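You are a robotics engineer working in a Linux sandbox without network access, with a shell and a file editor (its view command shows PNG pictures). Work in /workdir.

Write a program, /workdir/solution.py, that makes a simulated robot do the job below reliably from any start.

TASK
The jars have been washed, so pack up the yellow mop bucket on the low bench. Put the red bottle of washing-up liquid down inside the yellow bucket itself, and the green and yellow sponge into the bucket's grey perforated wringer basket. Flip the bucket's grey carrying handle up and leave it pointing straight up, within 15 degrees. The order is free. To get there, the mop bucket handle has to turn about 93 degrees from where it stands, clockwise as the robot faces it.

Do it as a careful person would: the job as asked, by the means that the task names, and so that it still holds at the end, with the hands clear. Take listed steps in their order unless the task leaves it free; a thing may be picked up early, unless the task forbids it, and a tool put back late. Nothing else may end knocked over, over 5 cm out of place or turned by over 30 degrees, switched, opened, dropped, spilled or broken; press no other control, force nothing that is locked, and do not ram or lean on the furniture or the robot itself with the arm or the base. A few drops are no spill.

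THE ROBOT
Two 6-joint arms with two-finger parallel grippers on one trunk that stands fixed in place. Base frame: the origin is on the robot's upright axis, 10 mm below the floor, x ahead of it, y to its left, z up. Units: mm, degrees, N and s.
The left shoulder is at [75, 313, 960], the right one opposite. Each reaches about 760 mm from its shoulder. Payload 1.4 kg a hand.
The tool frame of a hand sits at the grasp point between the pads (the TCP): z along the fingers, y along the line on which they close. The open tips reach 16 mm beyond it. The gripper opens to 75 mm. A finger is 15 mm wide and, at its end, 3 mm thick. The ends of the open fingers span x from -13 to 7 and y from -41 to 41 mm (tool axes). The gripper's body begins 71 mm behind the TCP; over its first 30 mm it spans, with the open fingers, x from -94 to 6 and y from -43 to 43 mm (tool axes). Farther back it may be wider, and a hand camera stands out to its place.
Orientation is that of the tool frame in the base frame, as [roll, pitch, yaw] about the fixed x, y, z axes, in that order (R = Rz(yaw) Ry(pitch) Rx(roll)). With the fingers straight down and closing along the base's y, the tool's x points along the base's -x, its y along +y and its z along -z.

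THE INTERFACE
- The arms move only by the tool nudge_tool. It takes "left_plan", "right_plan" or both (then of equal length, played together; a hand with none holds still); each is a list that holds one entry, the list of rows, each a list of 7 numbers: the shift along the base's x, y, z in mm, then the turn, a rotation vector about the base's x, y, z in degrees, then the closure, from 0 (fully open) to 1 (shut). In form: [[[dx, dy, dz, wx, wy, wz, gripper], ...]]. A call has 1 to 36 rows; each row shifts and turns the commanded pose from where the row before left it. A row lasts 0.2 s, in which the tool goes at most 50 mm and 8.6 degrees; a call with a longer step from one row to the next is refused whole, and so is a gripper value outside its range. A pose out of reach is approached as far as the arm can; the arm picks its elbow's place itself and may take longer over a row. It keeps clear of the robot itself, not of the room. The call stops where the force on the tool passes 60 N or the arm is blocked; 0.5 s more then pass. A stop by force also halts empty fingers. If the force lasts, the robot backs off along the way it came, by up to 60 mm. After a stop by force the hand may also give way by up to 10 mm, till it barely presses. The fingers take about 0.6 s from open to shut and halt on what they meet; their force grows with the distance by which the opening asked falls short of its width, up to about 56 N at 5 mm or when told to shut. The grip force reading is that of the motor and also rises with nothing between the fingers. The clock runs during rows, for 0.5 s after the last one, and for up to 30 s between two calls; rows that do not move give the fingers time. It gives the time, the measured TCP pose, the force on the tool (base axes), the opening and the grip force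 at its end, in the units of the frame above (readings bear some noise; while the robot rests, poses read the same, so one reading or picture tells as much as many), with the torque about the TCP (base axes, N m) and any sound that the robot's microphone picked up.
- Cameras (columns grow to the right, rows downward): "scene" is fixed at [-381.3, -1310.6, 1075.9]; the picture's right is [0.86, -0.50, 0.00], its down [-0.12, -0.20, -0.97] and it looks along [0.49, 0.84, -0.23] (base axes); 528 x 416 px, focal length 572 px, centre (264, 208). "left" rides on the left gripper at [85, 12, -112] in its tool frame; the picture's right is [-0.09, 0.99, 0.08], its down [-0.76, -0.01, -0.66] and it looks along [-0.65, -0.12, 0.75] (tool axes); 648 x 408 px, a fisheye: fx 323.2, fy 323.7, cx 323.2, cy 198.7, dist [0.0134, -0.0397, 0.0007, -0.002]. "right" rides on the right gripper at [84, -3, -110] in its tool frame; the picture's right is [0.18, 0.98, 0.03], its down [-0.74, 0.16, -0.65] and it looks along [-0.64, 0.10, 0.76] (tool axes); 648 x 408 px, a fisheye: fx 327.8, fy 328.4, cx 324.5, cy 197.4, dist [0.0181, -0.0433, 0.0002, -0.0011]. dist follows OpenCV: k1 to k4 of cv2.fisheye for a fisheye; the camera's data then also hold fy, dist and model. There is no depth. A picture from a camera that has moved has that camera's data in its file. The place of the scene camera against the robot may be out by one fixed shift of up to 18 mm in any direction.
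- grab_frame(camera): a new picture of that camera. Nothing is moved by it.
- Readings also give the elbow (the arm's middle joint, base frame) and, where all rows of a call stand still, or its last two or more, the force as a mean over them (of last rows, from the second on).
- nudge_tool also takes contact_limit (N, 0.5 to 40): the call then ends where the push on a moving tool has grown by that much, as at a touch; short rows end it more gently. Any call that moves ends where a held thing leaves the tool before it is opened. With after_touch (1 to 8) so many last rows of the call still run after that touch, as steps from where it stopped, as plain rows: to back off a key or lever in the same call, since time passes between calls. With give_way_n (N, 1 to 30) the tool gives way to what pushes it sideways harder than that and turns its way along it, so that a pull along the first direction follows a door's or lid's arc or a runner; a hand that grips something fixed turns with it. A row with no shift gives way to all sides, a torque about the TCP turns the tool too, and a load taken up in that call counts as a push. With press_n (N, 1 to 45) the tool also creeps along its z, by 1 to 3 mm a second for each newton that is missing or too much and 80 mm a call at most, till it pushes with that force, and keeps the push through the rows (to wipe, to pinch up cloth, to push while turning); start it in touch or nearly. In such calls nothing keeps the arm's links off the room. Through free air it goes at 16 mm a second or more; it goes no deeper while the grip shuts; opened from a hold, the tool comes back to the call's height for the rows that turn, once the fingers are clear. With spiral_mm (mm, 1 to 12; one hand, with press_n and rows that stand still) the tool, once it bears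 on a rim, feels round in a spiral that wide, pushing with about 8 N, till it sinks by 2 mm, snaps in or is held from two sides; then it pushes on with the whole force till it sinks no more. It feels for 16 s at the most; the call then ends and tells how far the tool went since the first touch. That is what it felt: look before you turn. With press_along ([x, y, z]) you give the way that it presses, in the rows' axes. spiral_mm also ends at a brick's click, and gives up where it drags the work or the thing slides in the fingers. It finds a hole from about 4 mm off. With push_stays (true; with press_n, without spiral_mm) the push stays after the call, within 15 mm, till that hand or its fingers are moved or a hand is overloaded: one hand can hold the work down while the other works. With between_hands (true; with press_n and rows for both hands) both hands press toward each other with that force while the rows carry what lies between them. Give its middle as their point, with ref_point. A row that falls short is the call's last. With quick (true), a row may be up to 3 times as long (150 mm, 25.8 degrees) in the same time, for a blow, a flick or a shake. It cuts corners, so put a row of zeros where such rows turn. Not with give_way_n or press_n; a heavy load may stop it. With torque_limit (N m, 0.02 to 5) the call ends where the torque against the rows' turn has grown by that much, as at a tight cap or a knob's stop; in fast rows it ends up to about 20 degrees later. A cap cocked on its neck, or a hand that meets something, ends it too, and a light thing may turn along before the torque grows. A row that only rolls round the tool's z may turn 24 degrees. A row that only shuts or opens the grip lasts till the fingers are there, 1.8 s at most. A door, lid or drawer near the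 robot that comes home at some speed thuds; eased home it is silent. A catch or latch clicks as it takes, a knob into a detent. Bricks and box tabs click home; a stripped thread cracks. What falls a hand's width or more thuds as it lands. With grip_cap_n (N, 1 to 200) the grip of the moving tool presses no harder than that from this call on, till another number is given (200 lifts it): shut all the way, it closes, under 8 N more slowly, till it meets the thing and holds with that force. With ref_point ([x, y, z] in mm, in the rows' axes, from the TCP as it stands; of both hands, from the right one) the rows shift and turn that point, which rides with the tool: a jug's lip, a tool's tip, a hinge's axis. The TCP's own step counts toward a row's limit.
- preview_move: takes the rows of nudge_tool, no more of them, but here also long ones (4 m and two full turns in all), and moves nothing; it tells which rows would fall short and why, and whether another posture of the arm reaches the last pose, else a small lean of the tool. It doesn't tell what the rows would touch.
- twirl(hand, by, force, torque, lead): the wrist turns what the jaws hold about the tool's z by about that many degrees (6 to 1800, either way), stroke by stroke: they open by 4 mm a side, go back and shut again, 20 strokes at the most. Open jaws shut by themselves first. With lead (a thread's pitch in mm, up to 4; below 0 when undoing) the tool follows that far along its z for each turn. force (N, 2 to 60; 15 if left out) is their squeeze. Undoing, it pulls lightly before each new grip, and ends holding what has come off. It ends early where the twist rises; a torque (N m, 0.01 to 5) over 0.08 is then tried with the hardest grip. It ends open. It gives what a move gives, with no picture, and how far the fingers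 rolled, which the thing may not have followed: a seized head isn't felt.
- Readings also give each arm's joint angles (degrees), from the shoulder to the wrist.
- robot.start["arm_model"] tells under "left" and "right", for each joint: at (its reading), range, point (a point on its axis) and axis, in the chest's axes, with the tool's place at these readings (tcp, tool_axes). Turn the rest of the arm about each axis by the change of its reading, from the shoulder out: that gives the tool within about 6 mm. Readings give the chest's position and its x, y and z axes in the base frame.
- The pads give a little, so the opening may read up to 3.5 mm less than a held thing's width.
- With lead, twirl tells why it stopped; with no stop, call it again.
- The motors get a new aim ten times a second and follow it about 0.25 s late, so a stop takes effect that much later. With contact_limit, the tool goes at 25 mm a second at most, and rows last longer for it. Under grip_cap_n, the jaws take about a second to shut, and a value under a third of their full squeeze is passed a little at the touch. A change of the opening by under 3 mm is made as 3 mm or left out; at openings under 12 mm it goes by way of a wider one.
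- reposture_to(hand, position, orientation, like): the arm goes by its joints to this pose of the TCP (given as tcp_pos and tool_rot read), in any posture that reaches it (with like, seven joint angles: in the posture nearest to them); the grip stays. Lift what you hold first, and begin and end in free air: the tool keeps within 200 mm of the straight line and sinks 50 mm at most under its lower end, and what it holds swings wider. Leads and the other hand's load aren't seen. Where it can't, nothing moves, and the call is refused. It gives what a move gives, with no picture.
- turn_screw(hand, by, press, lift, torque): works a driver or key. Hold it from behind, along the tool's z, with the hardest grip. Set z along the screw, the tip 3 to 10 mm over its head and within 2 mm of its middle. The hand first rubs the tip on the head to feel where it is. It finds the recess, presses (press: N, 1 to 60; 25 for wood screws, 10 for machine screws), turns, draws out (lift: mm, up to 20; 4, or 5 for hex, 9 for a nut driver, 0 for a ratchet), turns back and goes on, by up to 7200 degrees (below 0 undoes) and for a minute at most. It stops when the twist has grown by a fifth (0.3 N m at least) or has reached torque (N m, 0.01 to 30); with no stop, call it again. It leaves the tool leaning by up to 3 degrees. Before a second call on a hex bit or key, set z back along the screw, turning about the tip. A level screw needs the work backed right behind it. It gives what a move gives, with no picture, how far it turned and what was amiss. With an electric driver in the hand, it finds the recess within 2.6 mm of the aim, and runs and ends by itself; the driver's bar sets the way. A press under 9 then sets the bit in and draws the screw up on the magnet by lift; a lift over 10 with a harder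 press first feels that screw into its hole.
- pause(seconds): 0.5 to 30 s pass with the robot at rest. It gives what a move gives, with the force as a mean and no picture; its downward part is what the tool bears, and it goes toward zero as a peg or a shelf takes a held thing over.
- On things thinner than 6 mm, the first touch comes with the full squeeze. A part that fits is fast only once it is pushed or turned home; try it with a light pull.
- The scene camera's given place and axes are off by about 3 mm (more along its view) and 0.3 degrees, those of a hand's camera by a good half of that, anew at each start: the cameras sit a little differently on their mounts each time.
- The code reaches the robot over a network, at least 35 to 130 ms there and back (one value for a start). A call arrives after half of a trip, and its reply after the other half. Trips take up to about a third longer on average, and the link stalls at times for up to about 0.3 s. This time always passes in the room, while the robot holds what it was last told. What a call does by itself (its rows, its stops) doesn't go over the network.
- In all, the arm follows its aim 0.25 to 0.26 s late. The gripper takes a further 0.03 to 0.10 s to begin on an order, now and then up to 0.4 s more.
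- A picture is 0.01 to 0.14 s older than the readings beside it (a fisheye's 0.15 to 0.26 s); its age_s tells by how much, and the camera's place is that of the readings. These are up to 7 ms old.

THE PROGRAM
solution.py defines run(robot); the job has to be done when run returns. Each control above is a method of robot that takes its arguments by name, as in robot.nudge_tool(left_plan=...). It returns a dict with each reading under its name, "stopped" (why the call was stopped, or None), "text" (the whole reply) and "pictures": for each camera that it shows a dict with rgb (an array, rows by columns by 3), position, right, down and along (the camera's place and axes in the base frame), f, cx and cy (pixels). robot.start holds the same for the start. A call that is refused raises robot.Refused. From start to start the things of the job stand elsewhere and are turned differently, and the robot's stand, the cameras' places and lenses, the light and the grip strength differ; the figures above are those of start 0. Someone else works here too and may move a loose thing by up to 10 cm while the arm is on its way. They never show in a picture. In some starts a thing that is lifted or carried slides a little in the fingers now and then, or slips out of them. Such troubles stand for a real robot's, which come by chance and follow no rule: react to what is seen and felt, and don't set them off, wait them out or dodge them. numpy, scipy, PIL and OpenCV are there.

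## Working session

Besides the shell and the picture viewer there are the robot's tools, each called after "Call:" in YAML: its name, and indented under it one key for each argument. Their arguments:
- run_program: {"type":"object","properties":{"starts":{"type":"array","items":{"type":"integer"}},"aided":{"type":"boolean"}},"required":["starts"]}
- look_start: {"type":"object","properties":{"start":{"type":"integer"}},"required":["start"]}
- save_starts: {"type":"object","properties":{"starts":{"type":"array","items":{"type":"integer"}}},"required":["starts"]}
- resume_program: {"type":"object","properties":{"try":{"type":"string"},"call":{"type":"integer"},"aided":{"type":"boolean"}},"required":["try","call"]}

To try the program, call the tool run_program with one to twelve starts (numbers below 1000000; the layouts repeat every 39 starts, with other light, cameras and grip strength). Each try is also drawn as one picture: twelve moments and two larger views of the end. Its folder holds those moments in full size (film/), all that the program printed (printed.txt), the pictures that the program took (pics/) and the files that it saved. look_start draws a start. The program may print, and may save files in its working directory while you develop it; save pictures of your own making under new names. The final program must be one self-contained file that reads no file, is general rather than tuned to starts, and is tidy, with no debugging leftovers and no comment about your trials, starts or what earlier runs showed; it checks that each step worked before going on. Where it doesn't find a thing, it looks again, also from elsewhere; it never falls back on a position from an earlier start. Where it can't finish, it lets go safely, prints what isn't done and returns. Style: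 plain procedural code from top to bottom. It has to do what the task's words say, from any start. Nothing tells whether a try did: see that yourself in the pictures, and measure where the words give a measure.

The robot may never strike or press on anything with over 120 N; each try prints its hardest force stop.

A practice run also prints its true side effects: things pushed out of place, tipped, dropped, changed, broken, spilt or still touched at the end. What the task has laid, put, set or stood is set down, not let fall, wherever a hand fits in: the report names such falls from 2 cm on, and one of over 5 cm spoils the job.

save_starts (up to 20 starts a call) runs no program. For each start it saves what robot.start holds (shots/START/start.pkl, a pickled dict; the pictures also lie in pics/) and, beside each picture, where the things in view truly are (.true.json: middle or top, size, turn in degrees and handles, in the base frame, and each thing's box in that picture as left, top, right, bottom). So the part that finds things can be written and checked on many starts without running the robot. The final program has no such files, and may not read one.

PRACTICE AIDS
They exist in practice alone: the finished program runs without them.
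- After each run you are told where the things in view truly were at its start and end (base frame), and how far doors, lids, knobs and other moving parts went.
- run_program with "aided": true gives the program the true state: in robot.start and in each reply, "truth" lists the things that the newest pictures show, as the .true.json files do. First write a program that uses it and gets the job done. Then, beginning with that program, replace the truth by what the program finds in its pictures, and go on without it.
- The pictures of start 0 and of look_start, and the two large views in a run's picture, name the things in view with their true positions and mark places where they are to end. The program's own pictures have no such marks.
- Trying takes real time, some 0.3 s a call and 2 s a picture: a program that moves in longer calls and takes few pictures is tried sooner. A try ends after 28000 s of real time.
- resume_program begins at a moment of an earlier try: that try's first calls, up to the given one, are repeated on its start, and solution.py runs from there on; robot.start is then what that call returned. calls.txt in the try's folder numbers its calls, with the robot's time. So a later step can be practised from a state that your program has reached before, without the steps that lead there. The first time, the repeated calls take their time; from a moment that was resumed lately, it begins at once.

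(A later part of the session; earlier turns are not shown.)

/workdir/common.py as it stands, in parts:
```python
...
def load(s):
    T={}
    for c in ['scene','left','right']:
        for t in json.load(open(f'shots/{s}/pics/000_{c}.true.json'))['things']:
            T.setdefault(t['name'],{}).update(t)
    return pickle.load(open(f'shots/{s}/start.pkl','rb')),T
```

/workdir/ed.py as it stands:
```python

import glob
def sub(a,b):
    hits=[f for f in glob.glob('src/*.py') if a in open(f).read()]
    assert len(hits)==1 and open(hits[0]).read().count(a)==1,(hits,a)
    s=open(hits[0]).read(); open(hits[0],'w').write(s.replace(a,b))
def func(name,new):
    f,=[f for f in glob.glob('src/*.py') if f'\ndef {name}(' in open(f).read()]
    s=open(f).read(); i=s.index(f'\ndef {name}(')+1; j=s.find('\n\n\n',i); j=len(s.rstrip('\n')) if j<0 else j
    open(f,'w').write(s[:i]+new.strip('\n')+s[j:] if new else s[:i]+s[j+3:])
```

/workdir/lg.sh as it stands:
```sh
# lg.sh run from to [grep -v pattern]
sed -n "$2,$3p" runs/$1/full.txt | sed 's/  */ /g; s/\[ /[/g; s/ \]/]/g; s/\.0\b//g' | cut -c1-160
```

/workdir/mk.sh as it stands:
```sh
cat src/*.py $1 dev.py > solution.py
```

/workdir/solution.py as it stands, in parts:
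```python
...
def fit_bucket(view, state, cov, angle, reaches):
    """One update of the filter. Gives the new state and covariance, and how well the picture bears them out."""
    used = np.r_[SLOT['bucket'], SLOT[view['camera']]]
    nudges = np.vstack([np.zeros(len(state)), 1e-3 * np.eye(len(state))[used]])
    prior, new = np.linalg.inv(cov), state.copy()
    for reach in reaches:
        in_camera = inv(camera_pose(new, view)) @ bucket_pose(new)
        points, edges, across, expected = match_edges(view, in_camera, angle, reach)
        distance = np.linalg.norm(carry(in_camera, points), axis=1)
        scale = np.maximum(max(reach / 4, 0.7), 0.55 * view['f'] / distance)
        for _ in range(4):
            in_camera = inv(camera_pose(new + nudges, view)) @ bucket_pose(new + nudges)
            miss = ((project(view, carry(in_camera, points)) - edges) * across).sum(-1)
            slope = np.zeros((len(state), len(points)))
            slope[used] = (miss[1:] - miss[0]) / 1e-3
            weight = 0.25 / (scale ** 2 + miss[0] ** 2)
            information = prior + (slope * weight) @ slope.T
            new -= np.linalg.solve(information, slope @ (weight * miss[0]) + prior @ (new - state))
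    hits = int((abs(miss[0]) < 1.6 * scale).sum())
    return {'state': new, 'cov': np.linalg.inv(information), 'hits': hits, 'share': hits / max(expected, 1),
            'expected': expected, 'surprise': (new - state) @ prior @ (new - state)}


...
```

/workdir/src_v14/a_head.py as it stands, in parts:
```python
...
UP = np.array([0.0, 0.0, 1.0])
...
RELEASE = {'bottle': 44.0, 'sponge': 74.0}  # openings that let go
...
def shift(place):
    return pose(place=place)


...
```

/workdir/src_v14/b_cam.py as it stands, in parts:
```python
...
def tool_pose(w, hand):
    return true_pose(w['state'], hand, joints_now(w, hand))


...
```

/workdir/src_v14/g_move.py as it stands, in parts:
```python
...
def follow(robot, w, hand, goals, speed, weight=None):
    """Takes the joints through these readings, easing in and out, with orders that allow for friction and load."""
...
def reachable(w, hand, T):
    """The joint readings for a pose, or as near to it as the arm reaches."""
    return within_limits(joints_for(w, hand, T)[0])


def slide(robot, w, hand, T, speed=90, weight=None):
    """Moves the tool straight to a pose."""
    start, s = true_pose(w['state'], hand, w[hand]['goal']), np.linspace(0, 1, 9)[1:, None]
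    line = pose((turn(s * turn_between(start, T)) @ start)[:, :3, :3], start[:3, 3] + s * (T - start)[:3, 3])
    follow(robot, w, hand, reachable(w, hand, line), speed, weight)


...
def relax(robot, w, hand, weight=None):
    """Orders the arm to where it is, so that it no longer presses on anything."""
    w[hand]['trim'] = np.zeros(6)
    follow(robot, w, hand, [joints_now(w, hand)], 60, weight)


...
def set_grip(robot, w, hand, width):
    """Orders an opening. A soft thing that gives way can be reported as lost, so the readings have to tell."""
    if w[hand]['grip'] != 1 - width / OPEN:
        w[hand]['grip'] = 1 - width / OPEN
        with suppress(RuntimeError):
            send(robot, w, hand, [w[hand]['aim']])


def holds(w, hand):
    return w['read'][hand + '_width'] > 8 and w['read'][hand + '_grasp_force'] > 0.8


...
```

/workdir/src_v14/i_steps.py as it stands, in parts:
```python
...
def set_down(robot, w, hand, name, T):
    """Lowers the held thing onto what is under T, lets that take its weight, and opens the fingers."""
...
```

View /workdir/runs/098_start7916/film.png

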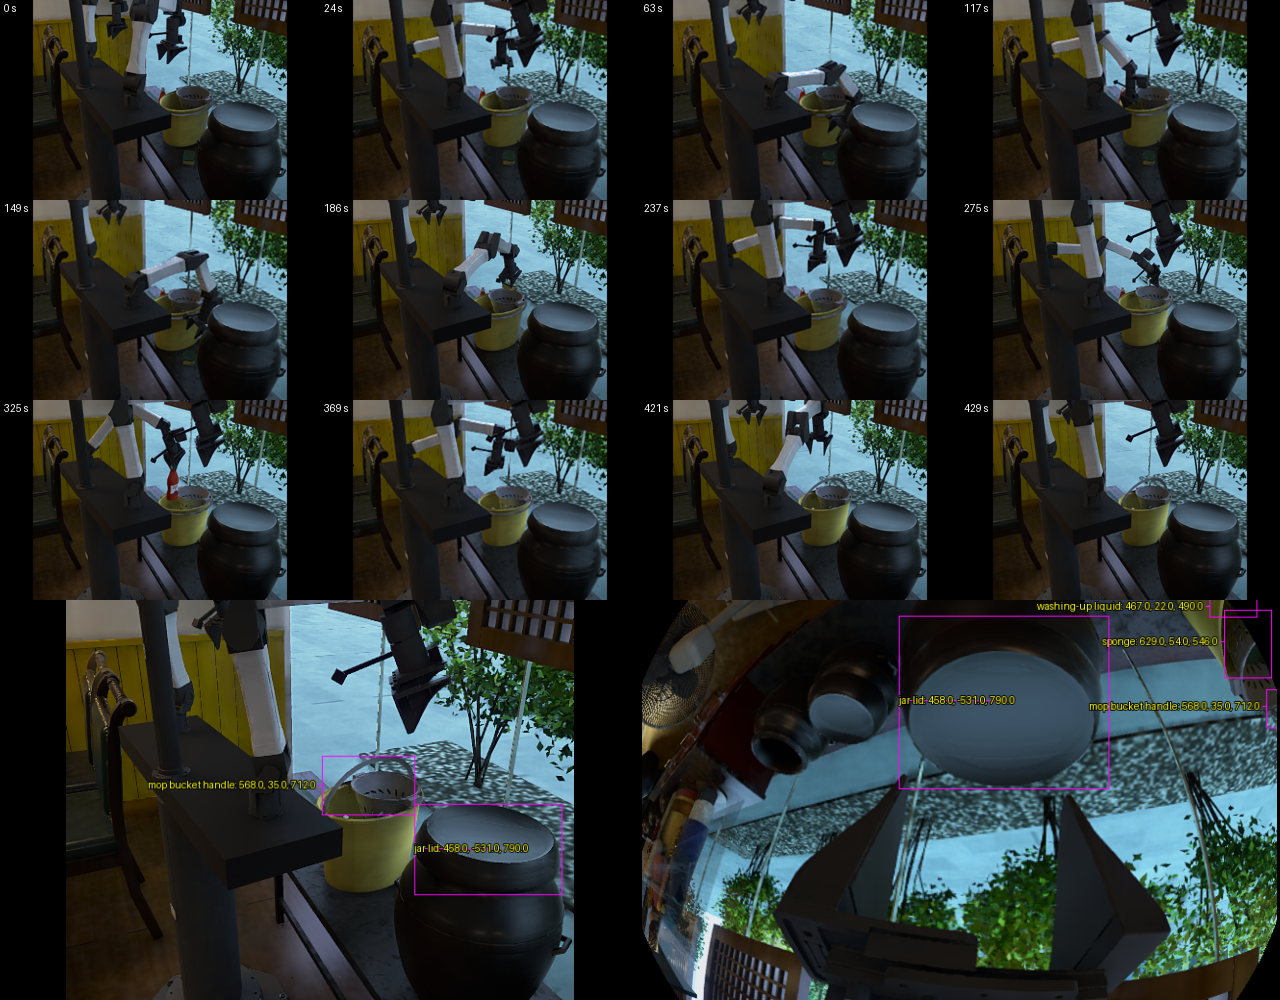

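Call:
run_program:
  starts: [7920,7921,7922,7923,7924,7925,7926,7927,7928,7929,7930,7931]

```text
start 7920: the program ran to its end; ended at 290 s after 145 calls; force stops 0; side effects: none; picture: runs/099_start7920/film.png
truly, at the start (base frame, mm): washing-up liquid middle [523.0, 327.0, 494.0], turned -39.0 degrees; sponge middle [491.0, -197.0, 398.0]; mop bucket top [458.0, 68.0, 538.0], turned -165.0 degrees; mop bucket handle middle [497.0, 175.0, 623.0], turned to 93.0 degrees (shut 93.0, open -93.0)
truly, at the end (base frame, mm): washing-up liquid middle [616.0, 138.0, 498.0], turned -38.0 degrees; sponge middle [462.0, 62.0, 555.0]; mop bucket top [458.0, 68.0, 538.0], turned -165.0 degrees; mop bucket handle middle [521.0, 85.0, 720.0], turned to -0.1 degrees (shut 93.0, open -93.0); jar lid middle [469.0, -541.0, 798.0], turned -83.0 degrees
truly, parts that move: mop bucket handle turns from 93 (shut) to -93 (open) degrees: 93 at the start, -0.1 to 93 on the way, -0.1 at the end
Done: the bucket is packed and its handle is up.

start 7921: the program ran to its end; ended at 487 s after 229 calls; force stops 0; side effects: sponge was dropped, not set down; sponge was let fall 11 cm into its place; picture: runs/099_start7921/film.png
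truly, at the start (base frame, mm): washing-up liquid middle [400.0, 406.0, 492.0], turned 160.0 degrees; sponge middle [395.0, -232.0, 396.0]; mop bucket top [464.0, 56.0, 536.0], turned 170.0 degrees; mop bucket handle middle [543.0, 136.0, 621.0], turned to 93.0 degrees (shut 93.0, open -93.0)
truly, at the end (base frame, mm): washing-up liquid middle [642.0, 41.0, 496.0], turned 90.0 degrees; sponge middle [476.0, 59.0, 568.0]; mop bucket top [459.0, 66.0, 536.0], turned 170.0 degrees; mop bucket handle middle [523.0, 57.0, 718.0], turned to 1.8 degrees (shut 93.0, open -93.0); jar lid middle [587.0, -520.0, 796.0], turned -37.0 degrees
truly, parts that move: mop bucket handle turns from 93 (shut) to -93 (open) degrees: 93 at the start, 1.8 to 93 on the way, 1.8 at the end
Mishap: stopped in row 10 (left hand): the held thing left the tool; the commanded pose is now the measured one
Mishap: stopped in row 10 (left hand): the held thing left the tool; the commanded pose is now the measured one
Mishap: stopped in row 10 (left hand): the held thing left the tool; the commanded pose is now the measured one
Done: the bucket is packed and its handle is up.

start 7922: the program ran to its end; ended at 611 s after 263 calls; force stops 0; side effects: none; picture: runs/099_start7922/film.png
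truly, at the start (base frame, mm): washing-up liquid middle [543.0, 451.0, 492.0], turned -91.0 degrees; mop bucket top [662.0, 254.0, 384.0], turned -178.0 degrees; sponge middle [495.0, -161.0, 396.0]; mop bucket top [507.0, 248.0, 537.0], turned -178.0 degrees; mop bucket handle middle [568.0, 343.0, 621.0], turned to 93.0 degrees (shut 93.0, open -93.0)
truly, at the end (base frame, mm): washing-up liquid middle [671.0, 250.0, 496.0], turned -69.0 degrees; mop bucket top [641.0, 244.0, 384.0], turned -177.0 degrees; sponge middle [487.0, 237.0, 553.0]; mop bucket top [486.0, 235.0, 537.0], turned -177.0 degrees; mop bucket handle middle [550.0, 241.0, 719.0], turned to 1.3 degrees (shut 93.0, open -93.0); jar lid middle [587.0, -513.0, 797.0], turned -65.0 degrees
truly, parts that move: mop bucket handle turns from 93 (shut) to -93 (open) degrees: 93 at the start, 1.3 to 93 on the way, 1.3 at the end
Done: the bucket is packed and its handle is up.

start 7923: the program ran to its end; ended at 468 s after 202 calls; force stops 0; side effects: sponge was let fall 3 cm into its place; picture: runs/099_start7923/film.png
truly, at the start (base frame, mm): washing-up liquid middle [538.0, 409.0, 497.0], turned 159.0 degrees; mop bucket top [422.0, 199.0, 388.0], turned 2.0 degrees; sponge middle [461.0, -54.0, 401.0]; mop bucket top [577.0, 203.0, 541.0], turned 2.0 degrees; mop bucket handle middle [515.0, 109.0, 626.0], turned to 93.0 degrees (shut 93.0, open -93.0)
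truly, at the end (base frame, mm): washing-up liquid middle [425.0, 159.0, 501.0], turned -161.0 degrees; sponge middle [575.0, 207.0, 558.0]; mop bucket handle middle [506.0, 186.0, 723.0], turned to 2.3 degrees (shut 93.0, open -93.0)
truly, parts that move: mop bucket handle turns from 93 (shut) to -93 (open) degrees: 93 at the start, 2.3 to 93 on the way, 2.3 at the end
Done: the bucket is packed and its handle is up.

start 7924: the program ran to its end; ended at 260 s after 125 calls; force stops 0; side effects: none; picture: runs/099_start7924/film.png
truly, at the start (base frame, mm): washing-up liquid middle [324.0, 405.0, 494.0], turned 86.0 degrees; mop bucket top [410.0, 97.0, 386.0], turned 23.0 degrees; sponge middle [423.0, -121.0, 398.0]; mop bucket top [553.0, 159.0, 539.0], turned 23.0 degrees; mop bucket handle middle [530.0, 48.0, 623.0], turned to 93.0 degrees (shut 93.0, open -93.0)
truly, at the end (base frame, mm): washing-up liquid middle [391.0, 98.0, 498.0], turned 91.0 degrees; sponge middle [557.0, 163.0, 555.0]; mop bucket top [553.0, 159.0, 539.0], turned 23.0 degrees; mop bucket handle middle [494.0, 131.0, 720.0], turned to 1.4 degrees (shut 93.0, open -93.0); jar lid middle [527.0, -487.0, 799.0], turned -52.0 degrees
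truly, parts that move: mop bucket handle turns from 93 (shut) to -93 (open) degrees: 93 at the start, 1.4 to 93 on the way, 1.4 at the end
Done: the bucket is packed and its handle is up.

start 7925: the program ran to its end; ended at 268 s after 141 calls; force stops 0; side effects: none; picture: runs/099_start7925/film.png
truly, at the start (base frame, mm): washing-up liquid middle [466.0, 292.0, 488.0], turned -34.0 degrees; mop bucket top [411.0, -10.0, 379.0], turned -7.0 degrees; sponge middle [534.0, -306.0, 391.0]; mop bucket top [565.0, -30.0, 532.0], turned -7.0 degrees; mop bucket handle middle [489.0, -114.0, 616.0], turned to 93.0 degrees (shut 93.0, open -93.0); jar lid middle [456.0, -607.0, 792.0], turned -90.0 degrees
truly, at the end (base frame, mm): washing-up liquid middle [395.0, -13.0, 492.0], turned -20.0 degrees; sponge middle [557.0, -27.0, 548.0]; mop bucket top [562.0, -25.0, 532.0], turned -7.0 degrees; mop bucket handle middle [497.0, -16.0, 714.0], turned to -0.4 degrees (shut 93.0, open -93.0); jar lid middle [456.0, -607.0, 792.0], turned -90.0 degrees
truly, parts that move: mop bucket handle turns from 93 (shut) to -93 (open) degrees: 93 at the start, -0.4 to 93 on the way, -0.4 at the end
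Done: the bucket is packed and its handle is up.

start 7926: the program ran to its end; ended at 541 s after 252 calls; force stops 0; side effects: none; picture: runs/099_start7926/film.png
truly, at the start (base frame, mm): washing-up liquid middle [468.0, 341.0, 490.0], turned -23.0 degrees; mop bucket top [442.0, 52.0, 381.0], turned 6.0 degrees; sponge middle [528.0, -305.0, 394.0]; mop bucket top [597.0, 67.0, 534.0], turned 6.0 degrees; mop bucket handle middle [542.0, -31.0, 619.0], turned to 93.0 degrees (shut 93.0, open -93.0)
truly, at the end (base frame, mm): washing-up liquid middle [455.0, 30.0, 494.0], turned -6.0 degrees; mop bucket top [468.0, 38.0, 381.0], turned 20.0 degrees; sponge middle [611.0, 98.0, 551.0]; mop bucket top [613.0, 92.0, 534.0], turned 20.0 degrees; mop bucket handle middle [552.0, 71.0, 716.0], turned to -1.1 degrees (shut 93.0, open -93.0); jar lid middle [553.0, -616.0, 794.0], turned -123.0 degrees
truly, parts that move: mop bucket handle turns from 93 (shut) to -93 (open) degrees: 93 at the start, -1.1 to 93 on the way, -1.1 at the end
Mishap: stopped in row 7 (left hand): the held thing left the tool; the commanded pose is now the measured one
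Mishap: stopped in row 7 (left hand): the held thing left the tool; the commanded pose is now the measured one
Done: the bucket is packed and its handle is up.

start 7927: the program ran to its end; ended at 579 s after 221 calls; force stops 0; side effects: none; picture: runs/099_start7927/film.png
truly, at the start (base frame, mm): washing-up liquid middle [534.0, 383.0, 496.0], turned 71.0 degrees; sponge middle [612.0, -180.0, 400.0]; mop bucket top [487.0, 141.0, 541.0], turned -169.0 degrees; mop bucket handle middle [533.0, 245.0, 625.0], turned to 93.0 degrees (shut 93.0, open -93.0)
truly, at the end (base frame, mm): washing-up liquid middle [662.0, 132.0, 500.0], turned 69.0 degrees; sponge middle [484.0, 145.0, 557.0]; mop bucket top [487.0, 147.0, 541.0], turned -173.0 degrees; mop bucket handle middle [551.0, 158.0, 723.0], turned to 1.9 degrees (shut 93.0, open -93.0); jar lid middle [557.0, -482.0, 801.0], turned -105.0 degrees
truly, parts that move: mop bucket handle turns from 93 (shut) to -93 (open) degrees: 93 at the start, 1.9 to 93 on the way, 1.9 at the end
Mishap: the sponge is no longer where it was
Done: the bucket is packed and its handle is up.

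start 7928: the program ran to its end; ended at 345 s after 144 calls; force stops 0; side effects: none; picture: runs/099_start7928/film.png
truly, at the start (base frame, mm): washing-up liquid middle [46.0, 557.0, 487.0], turned -70.0 degrees; mop bucket top [418.0, 464.0, 378.0], turned -123.0 degrees; sponge middle [585.0, 127.0, 390.0]; mop bucket top [334.0, 334.0, 531.0], turned -123.0 degrees; mop bucket handle middle [291.0, 438.0, 615.0], turned to 93.0 degrees (shut 93.0, open -93.0)
truly, at the end (base frame, mm): washing-up liquid middle [434.0, 488.0, 491.0], turned -19.0 degrees; mop bucket top [424.0, 460.0, 378.0], turned -123.0 degrees; sponge middle [339.0, 325.0, 547.0]; mop bucket top [341.0, 330.0, 531.0], turned -123.0 degrees; mop bucket handle middle [373.0, 386.0, 713.0], turned to 1.6 degrees (shut 93.0, open -93.0)
truly, parts that move: mop bucket handle turns from 93 (shut) to -93 (open) degrees: 93 at the start, 1.6 to 93 on the way, 1.6 at the end
Done: the bucket is packed and its handle is up.

start 7929: the program ran to its end; ended at 430 s after 218 calls; force stops 0; side effects: none; picture: runs/099_start7929/film.png
truly, at the start (base frame, mm): washing-up liquid middle [342.0, 364.0, 495.0], turned 151.0 degrees; sponge middle [396.0, -144.0, 399.0]; mop bucket top [479.0, 94.0, 540.0], turned 179.0 degrees; mop bucket handle middle [545.0, 186.0, 624.0], turned to 93.0 degrees (shut 93.0, open -93.0)
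truly, at the end (base frame, mm): washing-up liquid middle [616.0, 78.0, 499.0], turned -153.0 degrees; sponge middle [452.0, 95.0, 556.0]; mop bucket top [458.0, 97.0, 540.0], turned 180.0 degrees; mop bucket handle middle [523.0, 100.0, 722.0], turned to 2.0 degrees (shut 93.0, open -93.0); jar lid middle [510.0, -564.0, 800.0], turned -40.0 degrees
truly, parts that move: mop bucket handle turns from 93 (shut) to -93 (open) degrees: 93 at the start, 2 to 93 on the way, 2 at the end
Done: the bucket is packed and its handle is up.

start 7930: the program ran to its end; ended at 411 s after 190 calls; force stops 0; side effects: none; picture: runs/099_start7930/film.png
truly, at the start (base frame, mm): washing-up liquid middle [429.0, 295.0, 497.0], turned 115.0 degrees; mop bucket top [434.0, 70.0, 389.0], turned 4.0 degrees; sponge middle [458.0, -137.0, 401.0]; mop bucket top [588.0, 80.0, 542.0], turned 4.0 degrees; mop bucket handle middle [530.0, -16.0, 626.0], turned to 93.0 degrees (shut 93.0, open -93.0)
truly, at the end (base frame, mm): washing-up liquid middle [420.0, 76.0, 501.0], turned 137.0 degrees; sponge middle [574.0, 80.0, 558.0]; mop bucket top [577.0, 73.0, 542.0], turned 1.0 degrees; mop bucket handle middle [512.0, 72.0, 724.0], turned to -0.2 degrees (shut 93.0, open -93.0)
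truly, parts that move: mop bucket handle turns from 93 (shut) to -93 (open) degrees: 93 at the start, -0.2 to 93 on the way, -0.2 at the end
Done: the bucket is packed and its handle is up.

start 7931: the program ran to its end; ended at 476 s after 211 calls; force stops 0; side effects: none; picture: runs/099_start7931/film.png
truly, at the start (base frame, mm): washing-up liquid middle [605.0, 348.0, 501.0], turned -124.0 degrees; mop bucket top [637.0, 45.0, 393.0], turned -175.0 degrees; sponge middle [556.0, -199.0, 405.0]; mop bucket top [482.0, 32.0, 546.0], turned -175.0 degrees; mop bucket handle middle [539.0, 130.0, 630.0], turned to 93.0 degrees (shut 93.0, open -93.0)
truly, at the end (base frame, mm): washing-up liquid middle [636.0, 63.0, 505.0], turned -74.0 degrees; sponge middle [472.0, 36.0, 562.0]; mop bucket top [469.0, 42.0, 546.0], turned -175.0 degrees; mop bucket handle middle [534.0, 49.0, 728.0], turned to 1.2 degrees (shut 93.0, open -93.0); jar lid middle [570.0, -505.0, 806.0], turned -83.0 degrees
truly, parts that move: mop bucket handle turns from 93 (shut) to -93 (open) degrees: 93 at the start, 1.2 to 93 on the way, 1.2 at the end
Done: the bucket is packed and its handle is up.
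```

```bash
cd /workdir && sh mk.sh; grep -n -B3 -A1 "left the tool" runs/099_start7921/calls.txt | cut -c1-170 | head -30; head -c 600 runs/099_start7921/calls.txt
```

```text
1 0.8 s reposture_to
2 1.6 s reposture_to
3 3.3 s grab_frame
4 7.6 s nudge_tool
5 11.1 s nudge_tool
6 11.2 s grab_frame
7 16.1 s nudge_tool
8 16.2 s grab_frame
9 24.3 s nudge_tool
10 25.1 s nudge_tool
11 25.1 s grab_frame
12 34.0 s nudge_tool
13 39.9 s nudge_tool
14 39.9 s grab_frame
15 45.5 s nudge_tool
16 45.6 s grab_frame
17 53.7 s nudge_tool
18 54.5 s nudge_tool
19 54.5 s grab_frame
20 55.3 s grab_frame
21 62.4 s nudge_tool
22 71.1 s nudge_tool
23 71.2 s grab_frame
24 84.4 s nudge_tool
25 84.5 s grab_frame
26 88.5 s nudge_tool
27 88.6 s grab_frame
28 88.8 s grab_frame
29 90.4 s nudge_tool
```

Call:
run_program:
  starts: [7921,7926]
  aided: true

```text
start 7921: the program ran to its end; ended at 376 s after 187 calls; force stops 0; side effects: none; picture: runs/100_start7921/film.png
truly, at the start (base frame, mm): washing-up liquid middle [400.0, 406.0, 492.0], turned 160.0 degrees; sponge middle [395.0, -232.0, 396.0]; mop bucket top [464.0, 56.0, 536.0], turned 170.0 degrees; mop bucket handle middle [543.0, 136.0, 621.0], turned to 93.0 degrees (shut 93.0, open -93.0)
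truly, at the end (base frame, mm): washing-up liquid middle [629.0, 29.0, 496.0], turned 88.0 degrees; sponge middle [441.0, 64.0, 553.0]; mop bucket top [445.0, 67.0, 536.0], turned 166.0 degrees; mop bucket handle middle [508.0, 53.0, 718.0], turned to 1.2 degrees (shut 93.0, open -93.0); jar lid middle [587.0, -520.0, 796.0], turned -37.0 degrees
truly, parts that move: mop bucket handle turns from 93 (shut) to -93 (open) degrees: 93 at the start, 1.2 to 93 on the way, 1.2 at the end
Done: the bucket is packed and its handle is up.

start 7926: the program ran to its end; ended at 473 s after 222 calls; force stops 0; side effects: none; picture: runs/100_start7926/film.png
truly, at the start (base frame, mm): washing-up liquid middle [468.0, 341.0, 490.0], turned -23.0 degrees; mop bucket top [442.0, 52.0, 381.0], turned 6.0 degrees; sponge middle [528.0, -305.0, 394.0]; mop bucket top [597.0, 67.0, 534.0], turned 6.0 degrees; mop bucket handle middle [542.0, -31.0, 619.0], turned to 93.0 degrees (shut 93.0, open -93.0)
truly, at the end (base frame, mm): washing-up liquid middle [424.0, 18.0, 494.0], turned -69.0 degrees; sponge middle [581.0, 80.0, 551.0]; mop bucket top [587.0, 72.0, 534.0], turned 22.0 degrees; mop bucket handle middle [528.0, 46.0, 716.0], turned to 1.4 degrees (shut 93.0, open -93.0); jar lid middle [553.0, -616.0, 794.0], turned -123.0 degrees
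truly, parts that move: mop bucket handle turns from 93 (shut) to -93 (open) degrees: 93 at the start, 1.4 to 93 on the way, 1.4 at the end
! 127 left hand out of reach, approached as far as the arm can: row 8 (row 8: the arm can'
Mishap: a pose is out of reach
Mishap: stopped in row 14 (left hand): the held thing left the tool; the commanded pose is
Done: the bucket is packed and its handle is up.
```

```bash
cd /workdir; cat src/*.py > solution.py; ls runs/099_start7921 ; ls runs/099_start7921/pics | grep png | tr '\n' ' ' | sed 's/.png//g'; echo; awk '{printf "%s:%s%s ", $1,$2,substr($4,1,1)}' runs/099_start7921/calls.txt | cut -c300-; cat dev_resume.py; cat dev_lift.py | head -30
```

```text
calls.txt
film
film.png
pics
printed.txt
solution.py
000_left 000_right 000_scene 003_scene 007_left 010_left 014_left 019_right 022_right 026_right 027_scene 032_left 035_left 037_left 038_scene 053_scene 055_left 056_scene 058_left 061_left 063_left 070_scene 074_left 076_left 079_left 081_left 088_scene 091_left 094_left 096_left 101_left 108_scene 111_left 114_left 116_left 118_left 128_left 132_left 133_scene 136_left 139_left 140_scene 141_left 145_left 146_scene 147_left 149_left 150_scene 157_left 159_left 164_left 165_scene 169_right 173_right 174_scene 187_scene 191_right 192_scene 194_right 196_right 202_right 212_right 213_scene 215_right 216_scene 218_right 219_scene 224_right 225_scene 231_right 233_right 237_right 238_scene 239_scene 242_left 245_left 246_scene 254_left 255_scene 256_scene 257_scene 
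1.9n 36:103.9n 37:104.8n 38:106.7n 39:108.5n 40:108.6g 41:114.0n 42:114.0g 43:114.2g 44:119.7n 45:119.7g 46:130.1n 47:130.2g 48:131.7n 49:131.8g 50:133.1n 51:135.8n 52:137.0n 53:139.8n 54:140.6r 55:140.7g 56:148.0n 57:150.0n 58:150.1g 59:154.3n 60:154.4g 61:164.3n 62:164.4g 63:165.7n 64:165.8g 65:167.1n 66:169.4n 67:170.6n 68:173.5n 69:174.3r 70:174.4g 71:181.4n 72:183.0n 73:183.1g 74:187.3n 75:187.4g 76:196.7n 77:196.8g 78:198.1n 79:199.1n 80:200.1n 81:200.2g 82:201.4n 83:203.8n 84:205.1n 85:207.8n 86:208.6r 87:208.7g 88:215.4n 89:216.6n 90:216.6g 91:220.8n 92:220.9g 93:231.1n 94:231.2g 95:232.4n 96:232.5g 97:233.8n 98:236.2n 99:237.4n 100:240.0n 101:241.2n 102:242.2n 103:243.1n 104:244.2n 105:244.3g 106:254.7n 107:262.3n 108:262.4g 109:262.5g 110:263.8n 111:264.8n 112:264.9g 113:267.5n 114:268.5n 115:268.6g 116:268.8g 117:268.9g 118:272.1n 119:273.1n 120:274.2n 121:274.3g 122:274.5g 123:274.6g 124:276.7n 125:276.8g 126:276.9g 127:279.6n 128:281.2n 129:282.3n 130:284.1n 131:285.1n 132:286.9n 133:287.0g 134:288.7n 135:288.7g 136:293.6n 137:296.5n 138:298.3n 139:298.4g 140:298.6g 141:307.8n 142:314.4n 143:314.5g 144:316.4n 145:325.1n 146:326.7n 147:326.8g 148:327.0g 149:328.1n 150:329.0n 151:330.1n 152:331.1n 153:333.3n 154:335.5n 155:338.7n 156:342.3n 157:344.3n 158:352.1n 159:353.3n 160:353.4g 161:362.5n 162:364.1n 163:365.5n 164:365.6g 165:365.8g 166:371.1n 167:371.2g 168:381.1n 169:381.2g 170:382.4n 171:383.4n 172:384.5n 173:385.5n 174:385.5g 175:386.8n 176:387.7n 177:390.7n 178:391.7n 179:394.1n 180:395.1n 181:405.6n 182:407.4n 183:407.4g 184:407.6g 185:409.5n 186:409.6g 187:409.8g 188:411.6n 189:411.7g 190:411.9g 191:413.9n 192:415.0n 193:415.9n 194:416.9n 195:417.0g 196:417.2g 197:419.7n 198:420.9n 199:421.9n 200:422.9n 201:425.1n 202:425.2g 203:427.4n 204:427.5g 205:430.2n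 206:432.7n 207:433.5n 208:433.6g 209:433.7g 210:433.9g 211:441.6n 212:448.2n 213:448.3g 214:449.8n 215:455.3n 216:455.3g 217:455.5g 218:457.2n 219:465.0n 220:471.6n 221:475.0n 222:479.0n 223:480.3n 224:480.4g 225:480.6g 226:480.7g 227:480.9g 228:486.2n 229:487.2n 

_M['dropped']=1
_run2=run
def run(robot):
    pics={}
    for c in('scene','left','right'):
        r=robot.grab_frame(camera=c);pics[c]=r['pictures'][c];robot.start.update(r)
    robot.start['pictures']=pics
    _run2(robot)

def _lifts(robot,w,name):
    out=[]
    for d in (5,5,0,0,-3,5,0,-3,0,-6):
        free_hands(robot,w)
        hand=find_thing(robot,w,name);grasp=shift(d*UP)@plan_grasp(w,hand,name)[0]
        n=len(SPY.calls)
        try: pick_up(robot,w,hand,name,grasp);r='ok'
        except RuntimeError as e: r=str(e)[:16]
        ws=[c[2][hand+'_width'] for c in SPY.calls[n:] if c[2].get(hand+'_grasp_force',0)>20]
        out.append(f'{d}:{ws[:1]+ws[-1:]}{r}'.replace(', ','>'))
    free_hands(robot,w)
    for i in (0,4,8): print('! ',*out[i:i+4])
    return True
_attempt=attempt
def attempt(robot,w,step,*a):
    if step is pack and a[0]=='bottle': return _lifts(robot,w,*a)
    return _attempt(robot,w,step,*a) if step is survey else True
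```

```bash
cd /workdir && python3 - <<'EOF'
import cv2,numpy as np
N='194_right 196_right 202_right 212_right 213_scene 215_right 218_right 224_right 231_right 233_right 237_right 225_scene'.split()
ims=[]
for n in N:
    im=cv2.imread(f'runs/099_start7921/pics/{n}.png');im=(255*(im/255.)**.7).astype(np.uint8);im=cv2.resize(im,(454,286));cv2.putText(im,n,(5,20),0,.6,(255,0,255),2);ims.append(im)
cv2.imwrite('v_cmp.png',np.vstack([np.hstack(ims[i:i+3]) for i in range(0,12,3)]))
EOF
```

```text
(no output)
```

View /workdir/v_cmp.png

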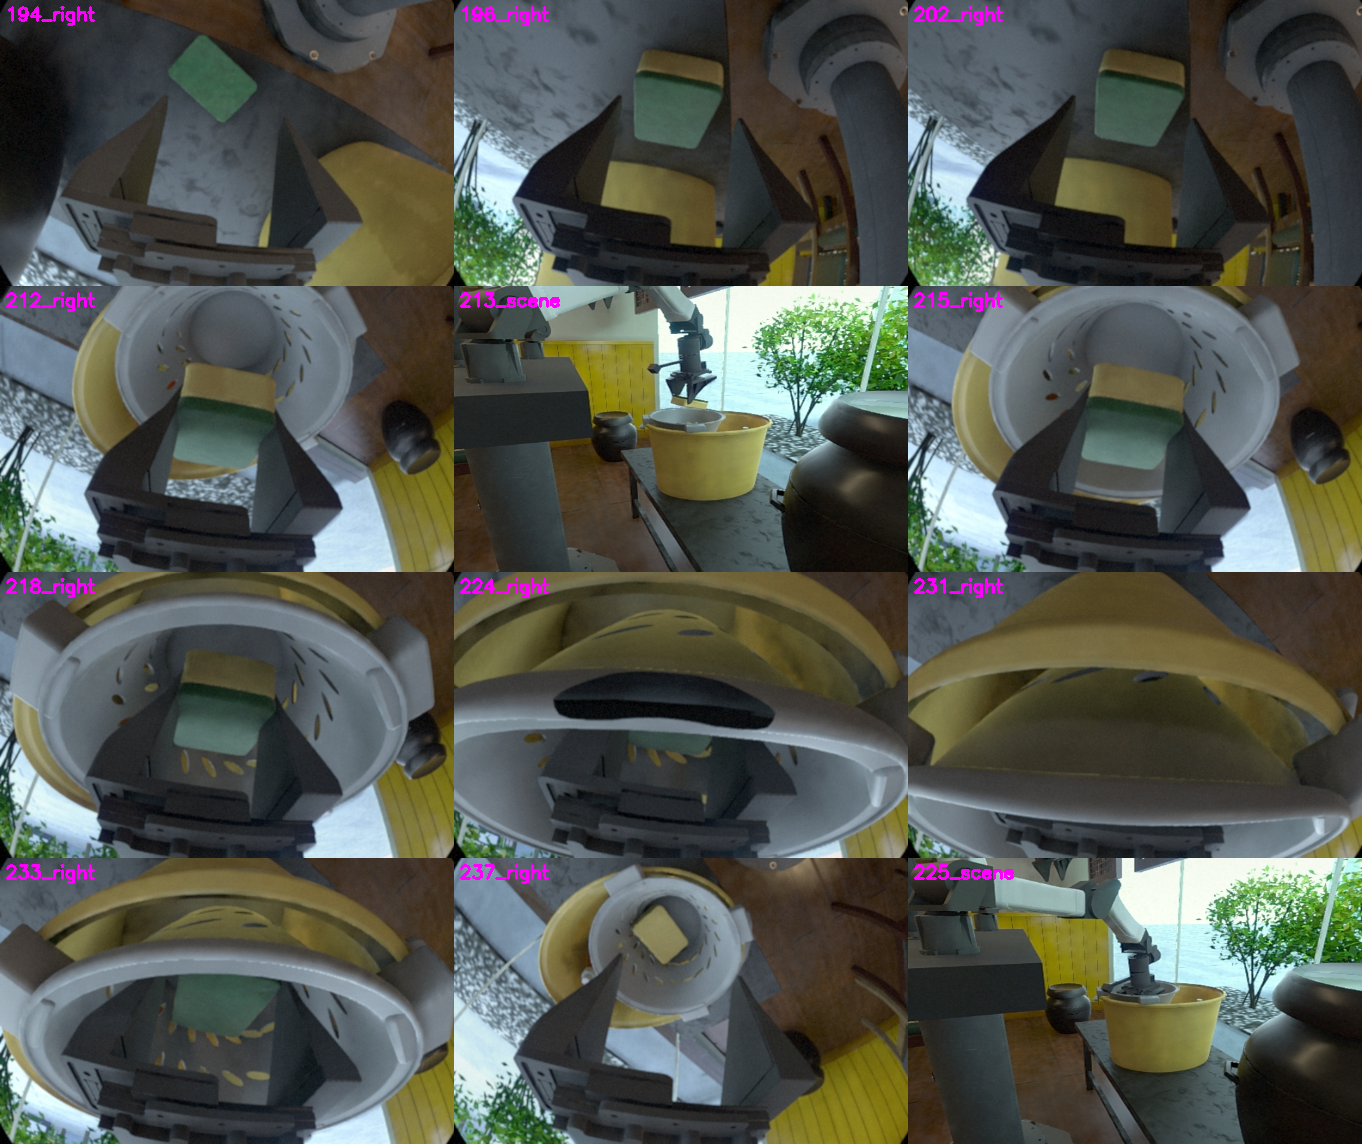

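```bash
cd /workdir && grep -H " along " runs/*/full.txt | sed 's/runs\///; s/\/full.txt//' | awk '{print $1,$5,$6,$7,$8,$10}' > o1.txt; wc -l < o1.txt; grep -E "True" o1.txt; echo; awk '$3<500||$4<500||$6>185' o1.txt | head -40; for r in $(ls runs/*/log.pkl | cut -d/ -f2); do grep -q " along " runs/$r/full.txt 2>/dev/null && echo -n "$r "; done
```

```text
80
043_start2047:[28 True 32059 30471 0.9 176
043_start2047:[31 True 28512 31762 0.85 176
043_start2049:[54 True 30727 33334 0.81 174
043_start2051:[25 True 32301 31239 0.77 177

041_start50:[50 False 20468 17016 0.64 191
048_start2040:[53 False 0 0 0.0 174
048_start2052:[25 False 0 899 0.0 175
048_start2053:[47 False 0 1217 0.0 175
048_start2054:[28 False 930 0 0.0 172
048_start2055:[46 False 0 1683 0.0 176
048_start2056:[43 False 0 0 0.0 174
048_start2059:[35 False 950 0 0.0 171
048_start2060:[25 False 0 0 0.0 170
048_start2061:[75 False 0 0 0.0 176
048_start2062:[55 False 0 0 0.0 182
048_start2063:[45 False 1785 0 0.0 175
051_start3908:[25 False 772 0 0.0 172
051_start3910:[70 False 0 0 0.0 177
051_start3921:[55 False 9257 5253 0.0 188
051_start3929:[62 False 0 0 0.0 175
051_start3936:[46 False 0 7203 0.0 174
051_start3937:[45 False 0 0 0.0 173
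051_start3938:[35 False 285 0 0.0 170
051_start3949:[80 False 0 0 0.0 176
054_start7827:[46 False 0 5680 0.0 173
054_start7833:[108 False 0 0 0.0 177
055_start65:[28 False 0 0 0.0 172
055_start72:[78 False 0 0 0.0 178
055_start7813:[46 False 0 0 0.0 171
055_start7826:[61 False 0 757 0.0 186
055_start7827:[46 False 0 12019 0.0 173
055_start7833:[58 False 0 0 0.0 174
060_start7836:[48 False 0 5775 0.0 175
060_start7839:[184 False 0 0 0.0 211
062_start117:[61 False 0 0 0.0 176
062_start156:[73 False 0 3309 0.0 178
062_start7826:[46 False 0 0 0.0 173
062_start7833:[62 False 0 0 0.0 174
062_start7838:[40 False 0 0 0.0 186
062_start7839:[87 False 0 0 0.0 176
062_start7840:[57 False 0 5077 0.0 173
062_start7841:[36 False 632 0 0.0 173
062_start7844:[74 False 0 0 0.0 173
069_start7860:[53 False 0 0 0.0 174
048_start2052 048_start2060 060_start7836 060_start7839 062_start117 062_start156 062_start7826 062_start7833 062_start7838 062_start7839 062_start7840 062_start7841 062_start7844 062_start7845 069_start7860 069_start7865 069_start7871 069_start7872 070_start7821 070_start7844 070_start7845 070_start7860 070_start7865 070_start7868 070_start7869 070_start7872 070_start7874 070_start7876 072_start7844 075_start7903 100_start7921 100_start7926 
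```

```bash
cd /workdir && python3 - <<'EOF'
import json,numpy as np
for n in '212 215 218 224 231 233'.split():
    d=json.load(open(f'runs/099_start7921/pics/{n}_right.json'));print(n,np.round(d['position'],1),np.round(d['along'],3))
EOF
cat > probe1.py <<'EOF'
import numpy as np
from scipy.spatial.transform import Rotation as R
np.set_printoptions(precision=0,suppress=True,linewidth=200)
def run(robot):
    rd=dict(robot.start)
    def show(tag):
        T=[]
        for c in ('right','left'):
            r=robot.grab_frame(camera=c);T+=[t for t in r.get('truth',[]) if t['name']=='sponge']
        A=R.from_euler('xyz',rd['right_tool_rot'],degrees=True).as_matrix();p=np.array(rd['right_tcp_pos'])
        print(tag,p,rd['right_width'],rd['right_grasp_force'],T and (T[0]['centre'],T[0]['top_z'],((np.array(T[0]['corners'])-p)@A).round().tolist()))
    print(rd['right_tool_rot'],R.from_euler('xyz',rd['right_tool_rot'],degrees=True).as_matrix().round(2).T.tolist())
    rd.update(robot.reposture_to(hand='left',position=[400,190,900],orientation=[180,0,150]))
    show('start')
    g=1-74/75
    rd.update(robot.nudge_tool(right_plan=[[[0,0,0,0,0,0,g]]]));show('open')
    for i in range(5):
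        rd.update(robot.nudge_tool(right_plan=[[[*(np.array(D)*5).tolist(),0,0,0,g]]*3]));show(i)
EOF
python3 - <<'EOF'
import json,numpy as np
P=[np.array(json.load(open(f'/workdir/runs/099_start7921/pics/{n}_right.json'))['position']) for n in ('224','215')]
d=(P[1]-P[0]);open('/workdir/solution.py','w').write(open('/workdir/probe1.py').read()+f'D={(d/d[2]).round(3).tolist()}\n');print(d/d[2])
EOF
```

```text
212 [362.1 -17.4 833.3] [ 0.558  0.429 -0.71 ]
215 [359.4 -11.6 782.2] [ 0.549  0.433 -0.715]
218 [358.2  -9.1 730.5] [ 0.547  0.432 -0.717]
224 [360.7  -3.1 685.8] [ 0.559  0.449 -0.697]
231 [352.5  -9.6 682. ] [ 0.534  0.422 -0.733]
233 [355.2 -12.9 707.5] [ 0.545  0.421 -0.725]
[-0.01348548 -0.08817427  1.        ]
```

Call:
resume_program:
  try: "099_start7921"
  call: 198
  aided: true

```text
start 7921: the program ran to its end; ended at 431 s after 21 calls; force stops 0; side effects: none; picture: runs/101_start7921/film.png
truly, at the start (base frame, mm): washing-up liquid middle [400.0, 406.0, 492.0], turned 160.0 degrees; sponge middle [395.0, -232.0, 396.0]; mop bucket top [464.0, 56.0, 536.0], turned 170.0 degrees; mop bucket handle middle [543.0, 136.0, 621.0], turned to 93.0 degrees (shut 93.0, open -93.0)
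truly, at the end (base frame, mm): washing-up liquid middle [641.0, 41.0, 496.0], turned 90.0 degrees; sponge middle [452.0, 67.0, 553.0]; mop bucket top [458.0, 65.0, 536.0], turned 170.0 degrees; mop bucket handle middle [539.0, 145.0, 621.0], turned to 93.0 degrees (shut 93.0, open -93.0); mop bucket middle [522.0, 53.0, 524.0], turned 170.0 degrees
truly, parts that move: mop bucket handle turns from 93 (shut) to -93 (open) degrees: 93 at the start, 93 to 93 on the way, 93 at the end
[177.5, 6.9, -153.9] [[-0.89, -0.44, -0.12], [-0.44, 0.89, 0.04], [0.09, 0.09, -0.99]]
start [425.  48. 575.] 51.8 4.1 ([452.0, 68.0, 557.0], 582.0, [[-78.0, -25.0, 20.0], [-76.0, 36.0, 21.0], [17.0, 32.0, 20.0], [17.0, -22.0, 22.0]])
open [422.  46. 570.] 73.6 0.0 ([452.0, 67.0, 553.0], 568.0, [[-76.0, -28.0, 38.0], [-79.0, 32.0, 41.0], [8.0, 37.0, 18.0], [13.0, -23.0, 28.0]])
0 [419.  44. 578.] 73.6 0.0 ([452.0, 67.0, 553.0], 568.0, [[-78.0, -29.0, 46.0], [-84.0, 32.0, 23.0], [6.0, 37.0, 26.0], [11.0, -24.0, 36.0]])
1 [415.  40. 591.] 73.6 0.0 ([452.0, 67.0, 553.0], 568.0, [[-83.0, -27.0, 58.0], [-86.0, 32.0, 61.0], [2.0, 37.0, 40.0], [6.0, -23.0, 50.0]])
2 [414.  39. 606.] 73.9 0.0 ([452.0, 67.0, 553.0], 568.0, [[-84.0, -27.0, 73.0], [-87.0, 33.0, 76.0], [1.0, 38.0, 55.0], [5.0, -22.0, 65.0]])
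3 [414.  38. 622.] 73.9 0.1 ([452.0, 67.0, 553.0], 568.0, [[-82.0, -27.0, 89.0], [-85.0, 33.0, 91.0], [3.0, 38.0, 70.0], [7.0, -22.0, 81.0]])
4 [415.  37. 637.] 73.9 0.0 ([452.0, 67.0, 553.0], 568.0, [[-80.0, -26.0, 104.0], [-83.0, 34.0, 106.0], [5.0, 38.0, 85.0], [9.0, -22.0, 95.0]])
```

```bash
cd /workdir && python3 - <<'EOF'
s=open('solution.py').read()
s=s.replace("    rd.update(robot.nudge_tool(right_plan=[[[0,0,0,0,0,0,g]]]));show('open')\n","").replace("range(5)","range(4)")
open('solution.py','w').write(s)
EOF
```

```text
(no output)
```

Call:
resume_program:
  try: "099_start7921"
  call: 201
  aided: true

```text
start 7921: the program ran to its end; ended at 432 s after 15 calls; force stops 0; side effects: sponge is still touched; picture: runs/102_start7921/film.png
truly, at the start (base frame, mm): washing-up liquid middle [400.0, 406.0, 492.0], turned 160.0 degrees; sponge middle [395.0, -232.0, 396.0]; mop bucket top [464.0, 56.0, 536.0], turned 170.0 degrees; mop bucket handle middle [543.0, 136.0, 621.0], turned to 93.0 degrees (shut 93.0, open -93.0)
truly, at the end (base frame, mm): washing-up liquid middle [642.0, 41.0, 496.0], turned 90.0 degrees; sponge middle [450.0, 61.0, 610.0]; mop bucket handle middle [539.0, 145.0, 621.0], turned to 93.0 degrees (shut 93.0, open -93.0); mop bucket middle [523.0, 54.0, 524.0], turned 170.0 degrees
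truly, parts that move: mop bucket handle turns from 93 (shut) to -93 (open) degrees: 93 at the start, 93 to 93 on the way, 93 at the end
[178.2, 5.0, -154.0] [[-0.9, -0.44, -0.09], [-0.44, 0.9, 0.03], [0.06, 0.07, -1.0]]
start [420.  41. 584.] 73.9 0.0 ([452.0, 65.0, 554.0], 570.0, [[-80.0, -25.0, 26.0], [-84.0, 34.0, 28.0], [8.0, 39.0, 43.0], [11.0, -21.0, 41.0]])
0 [419.  42. 601.] 73.9 0.1 ([447.0, 61.0, 565.0], 591.0, [[-73.0, -32.0, 40.0], [-81.0, 27.0, 39.0], [11.0, 40.0, 37.0], [19.0, -20.0, 38.0]])
1 [420.  40. 615.] 73.9 0.1 ([449.0, 61.0, 581.0], 605.0, [[-75.0, -31.0, 38.0], [-82.0, 29.0, 37.0], [10.0, 39.0, 38.0], [17.0, -21.0, 39.0]])
2 [421.  41. 629.] 73.9 0.1 ([451.0, 62.0, 594.0], 619.0, [[-76.0, -30.0, 39.0], [-82.0, 30.0, 38.0], [11.0, 40.0, 38.0], [18.0, -20.0, 39.0]])
3 [420.  40. 644.] 73.9 0.0 ([450.0, 61.0, 610.0], 634.0, [[-74.0, -31.0, 38.0], [-82.0, 29.0, 38.0], [11.0, 40.0, 38.0], [18.0, -19.0, 39.0]])
```

```bash
cd /workdir && python3 - <<'EOF'
from ed import *
func('sponge_comes_along','')
func('leave_in','''
def leave_in(robot, w, hand, name, way):
    """Sets the held thing down and draws the fingers out along a way. The sponge can cling to them, so they feel
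    for it just above its place; if it is there, that grip squares it and it is set down again."""
    for go in range(4):
        set_down(robot, w, hand, name, shift(3 * go * UP) @ way[0])
        w[name] = None
        relax(robot, w, hand)
        slide(robot, w, hand, shift((way[2] - way[0])[:3, 3]) @ tool_pose(w, hand), 50)
        if name == 'bottle' or go == 3:
            break
        set_grip(robot, w, hand, 49)
        if not holds(w, hand):
            break
        slide(robot, w, hand, way[1], 60)
    set_grip(robot, w, hand, RELEASE[name])
    follow(robot, w, hand, reachable(w, hand, way[3:6]), 70)
''')
EOF
cat > solution.py <<'EOF'
import numpy as np
from scipy.spatial.transform import Rotation as R
np.set_printoptions(precision=0,suppress=True,linewidth=200)
def run(robot):
    rd=dict(robot.start)
    def show(tag):
        r=robot.grab_frame(camera='left');T=[t for t in r.get('truth',[]) if t['name'].startswith('wash')]
        print(tag,rd['left_tcp_pos'],rd['left_tool_rot'],rd['left_width'],rd['left_grasp_force'],T and (T[0]['centre'],T[0]['tilt']))
    show('start')
    for i in range(5):
        rd.update(robot.nudge_tool(left_plan=[[[0,0,5,0,0,0,1]]*3]));show(rd['stopped'])
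EOF
```

```text
(no output)
```

Call:
resume_program:
  try: "099_start7921"
  call: 52
  aided: true

```text
start 7921: the program ran to its end; ended at 144 s after 11 calls; force stops 0; side effects: none; picture: runs/103_start7921/film.png
truly, at the start (base frame, mm): washing-up liquid middle [400.0, 406.0, 492.0], turned 160.0 degrees; sponge middle [395.0, -232.0, 396.0]; mop bucket top [464.0, 56.0, 536.0], turned 170.0 degrees; mop bucket handle middle [543.0, 136.0, 621.0], turned to 93.0 degrees (shut 93.0, open -93.0)
truly, at the end (base frame, mm): washing-up liquid middle [370.0, 397.0, 492.0], turned 160.0 degrees; sponge middle [395.0, -232.0, 396.0]; mop bucket handle middle [513.0, 137.0, 621.0], turned to 93.0 degrees (shut 93.0, open -93.0); mop bucket middle [497.0, 46.0, 524.0], turned 170.0 degrees; jar lid middle [587.0, -520.0, 796.0], turned -37.0 degrees
truly, parts that move: mop bucket handle turns from 93 (shut) to -93 (open) degrees: 93 at the start, 93 to 93 on the way, 93 at the end
start [395.8, 399.5, 582.5] [178.9, 35.1, -130.7] 30.0 53.8 ([402.0, 405.0, 492.0], 1)
None [382.7, 395.4, 584.3] [177.6, 33.0, -131.5] 30.0 53.9 ([383.0, 399.0, 493.0], 3)
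stopped in row 3 (left hand): the held thing left the tool; the commanded pose is now the measured one [391.6, 397.8, 607.0] [178.8, 34.2, -130.9] 0.0 41.5 ([369.0, 398.0, 492.0], 1)
None [390.7, 397.1, 618.4] [178.7, 34.1, -130.9] 0.0 41.2 ([370.0, 393.0, 493.0], 2)
None [391.3, 397.1, 633.6] [178.7, 34.1, -131.0] 0.0 41.6 ([368.0, 396.0, 492.0], 1)
None [391.4, 397.6, 649.3] [178.7, 34.1, -130.9] 0.0 41.7 ([370.0, 397.0, 492.0], 0)
```

```bash
cd /workdir; cat src/*.py > solution.py; ls runs/103_start7921/pics | grep png | tail -8 | tr '\n' ' '; python3 - <<'EOF'
import cv2,numpy as np,glob
F=sorted(glob.glob('runs/103_start7921/pics/*left.png'))[-6:-3]+[f'runs/099_start7921/pics/{n}_left.png' for n in ('063','118','128')]
ims=[]
for n in F:
    im=cv2.imread(n);im=(255*(im/255.)**.7).astype(np.uint8)[:330,100:550].copy();cv2.putText(im,n[5:8]+n[-13:],(5,20),0,.6,(255,0,255),2);ims.append(im)
cv2.imwrite('v_cmp.png',np.vstack([np.hstack(ims[i:i+3]) for i in range(0,6,3)]))
EOF
```

```text
071_left.png 073_left.png 075_left.png 077_left.png 079_left.png 081_left.png 
```

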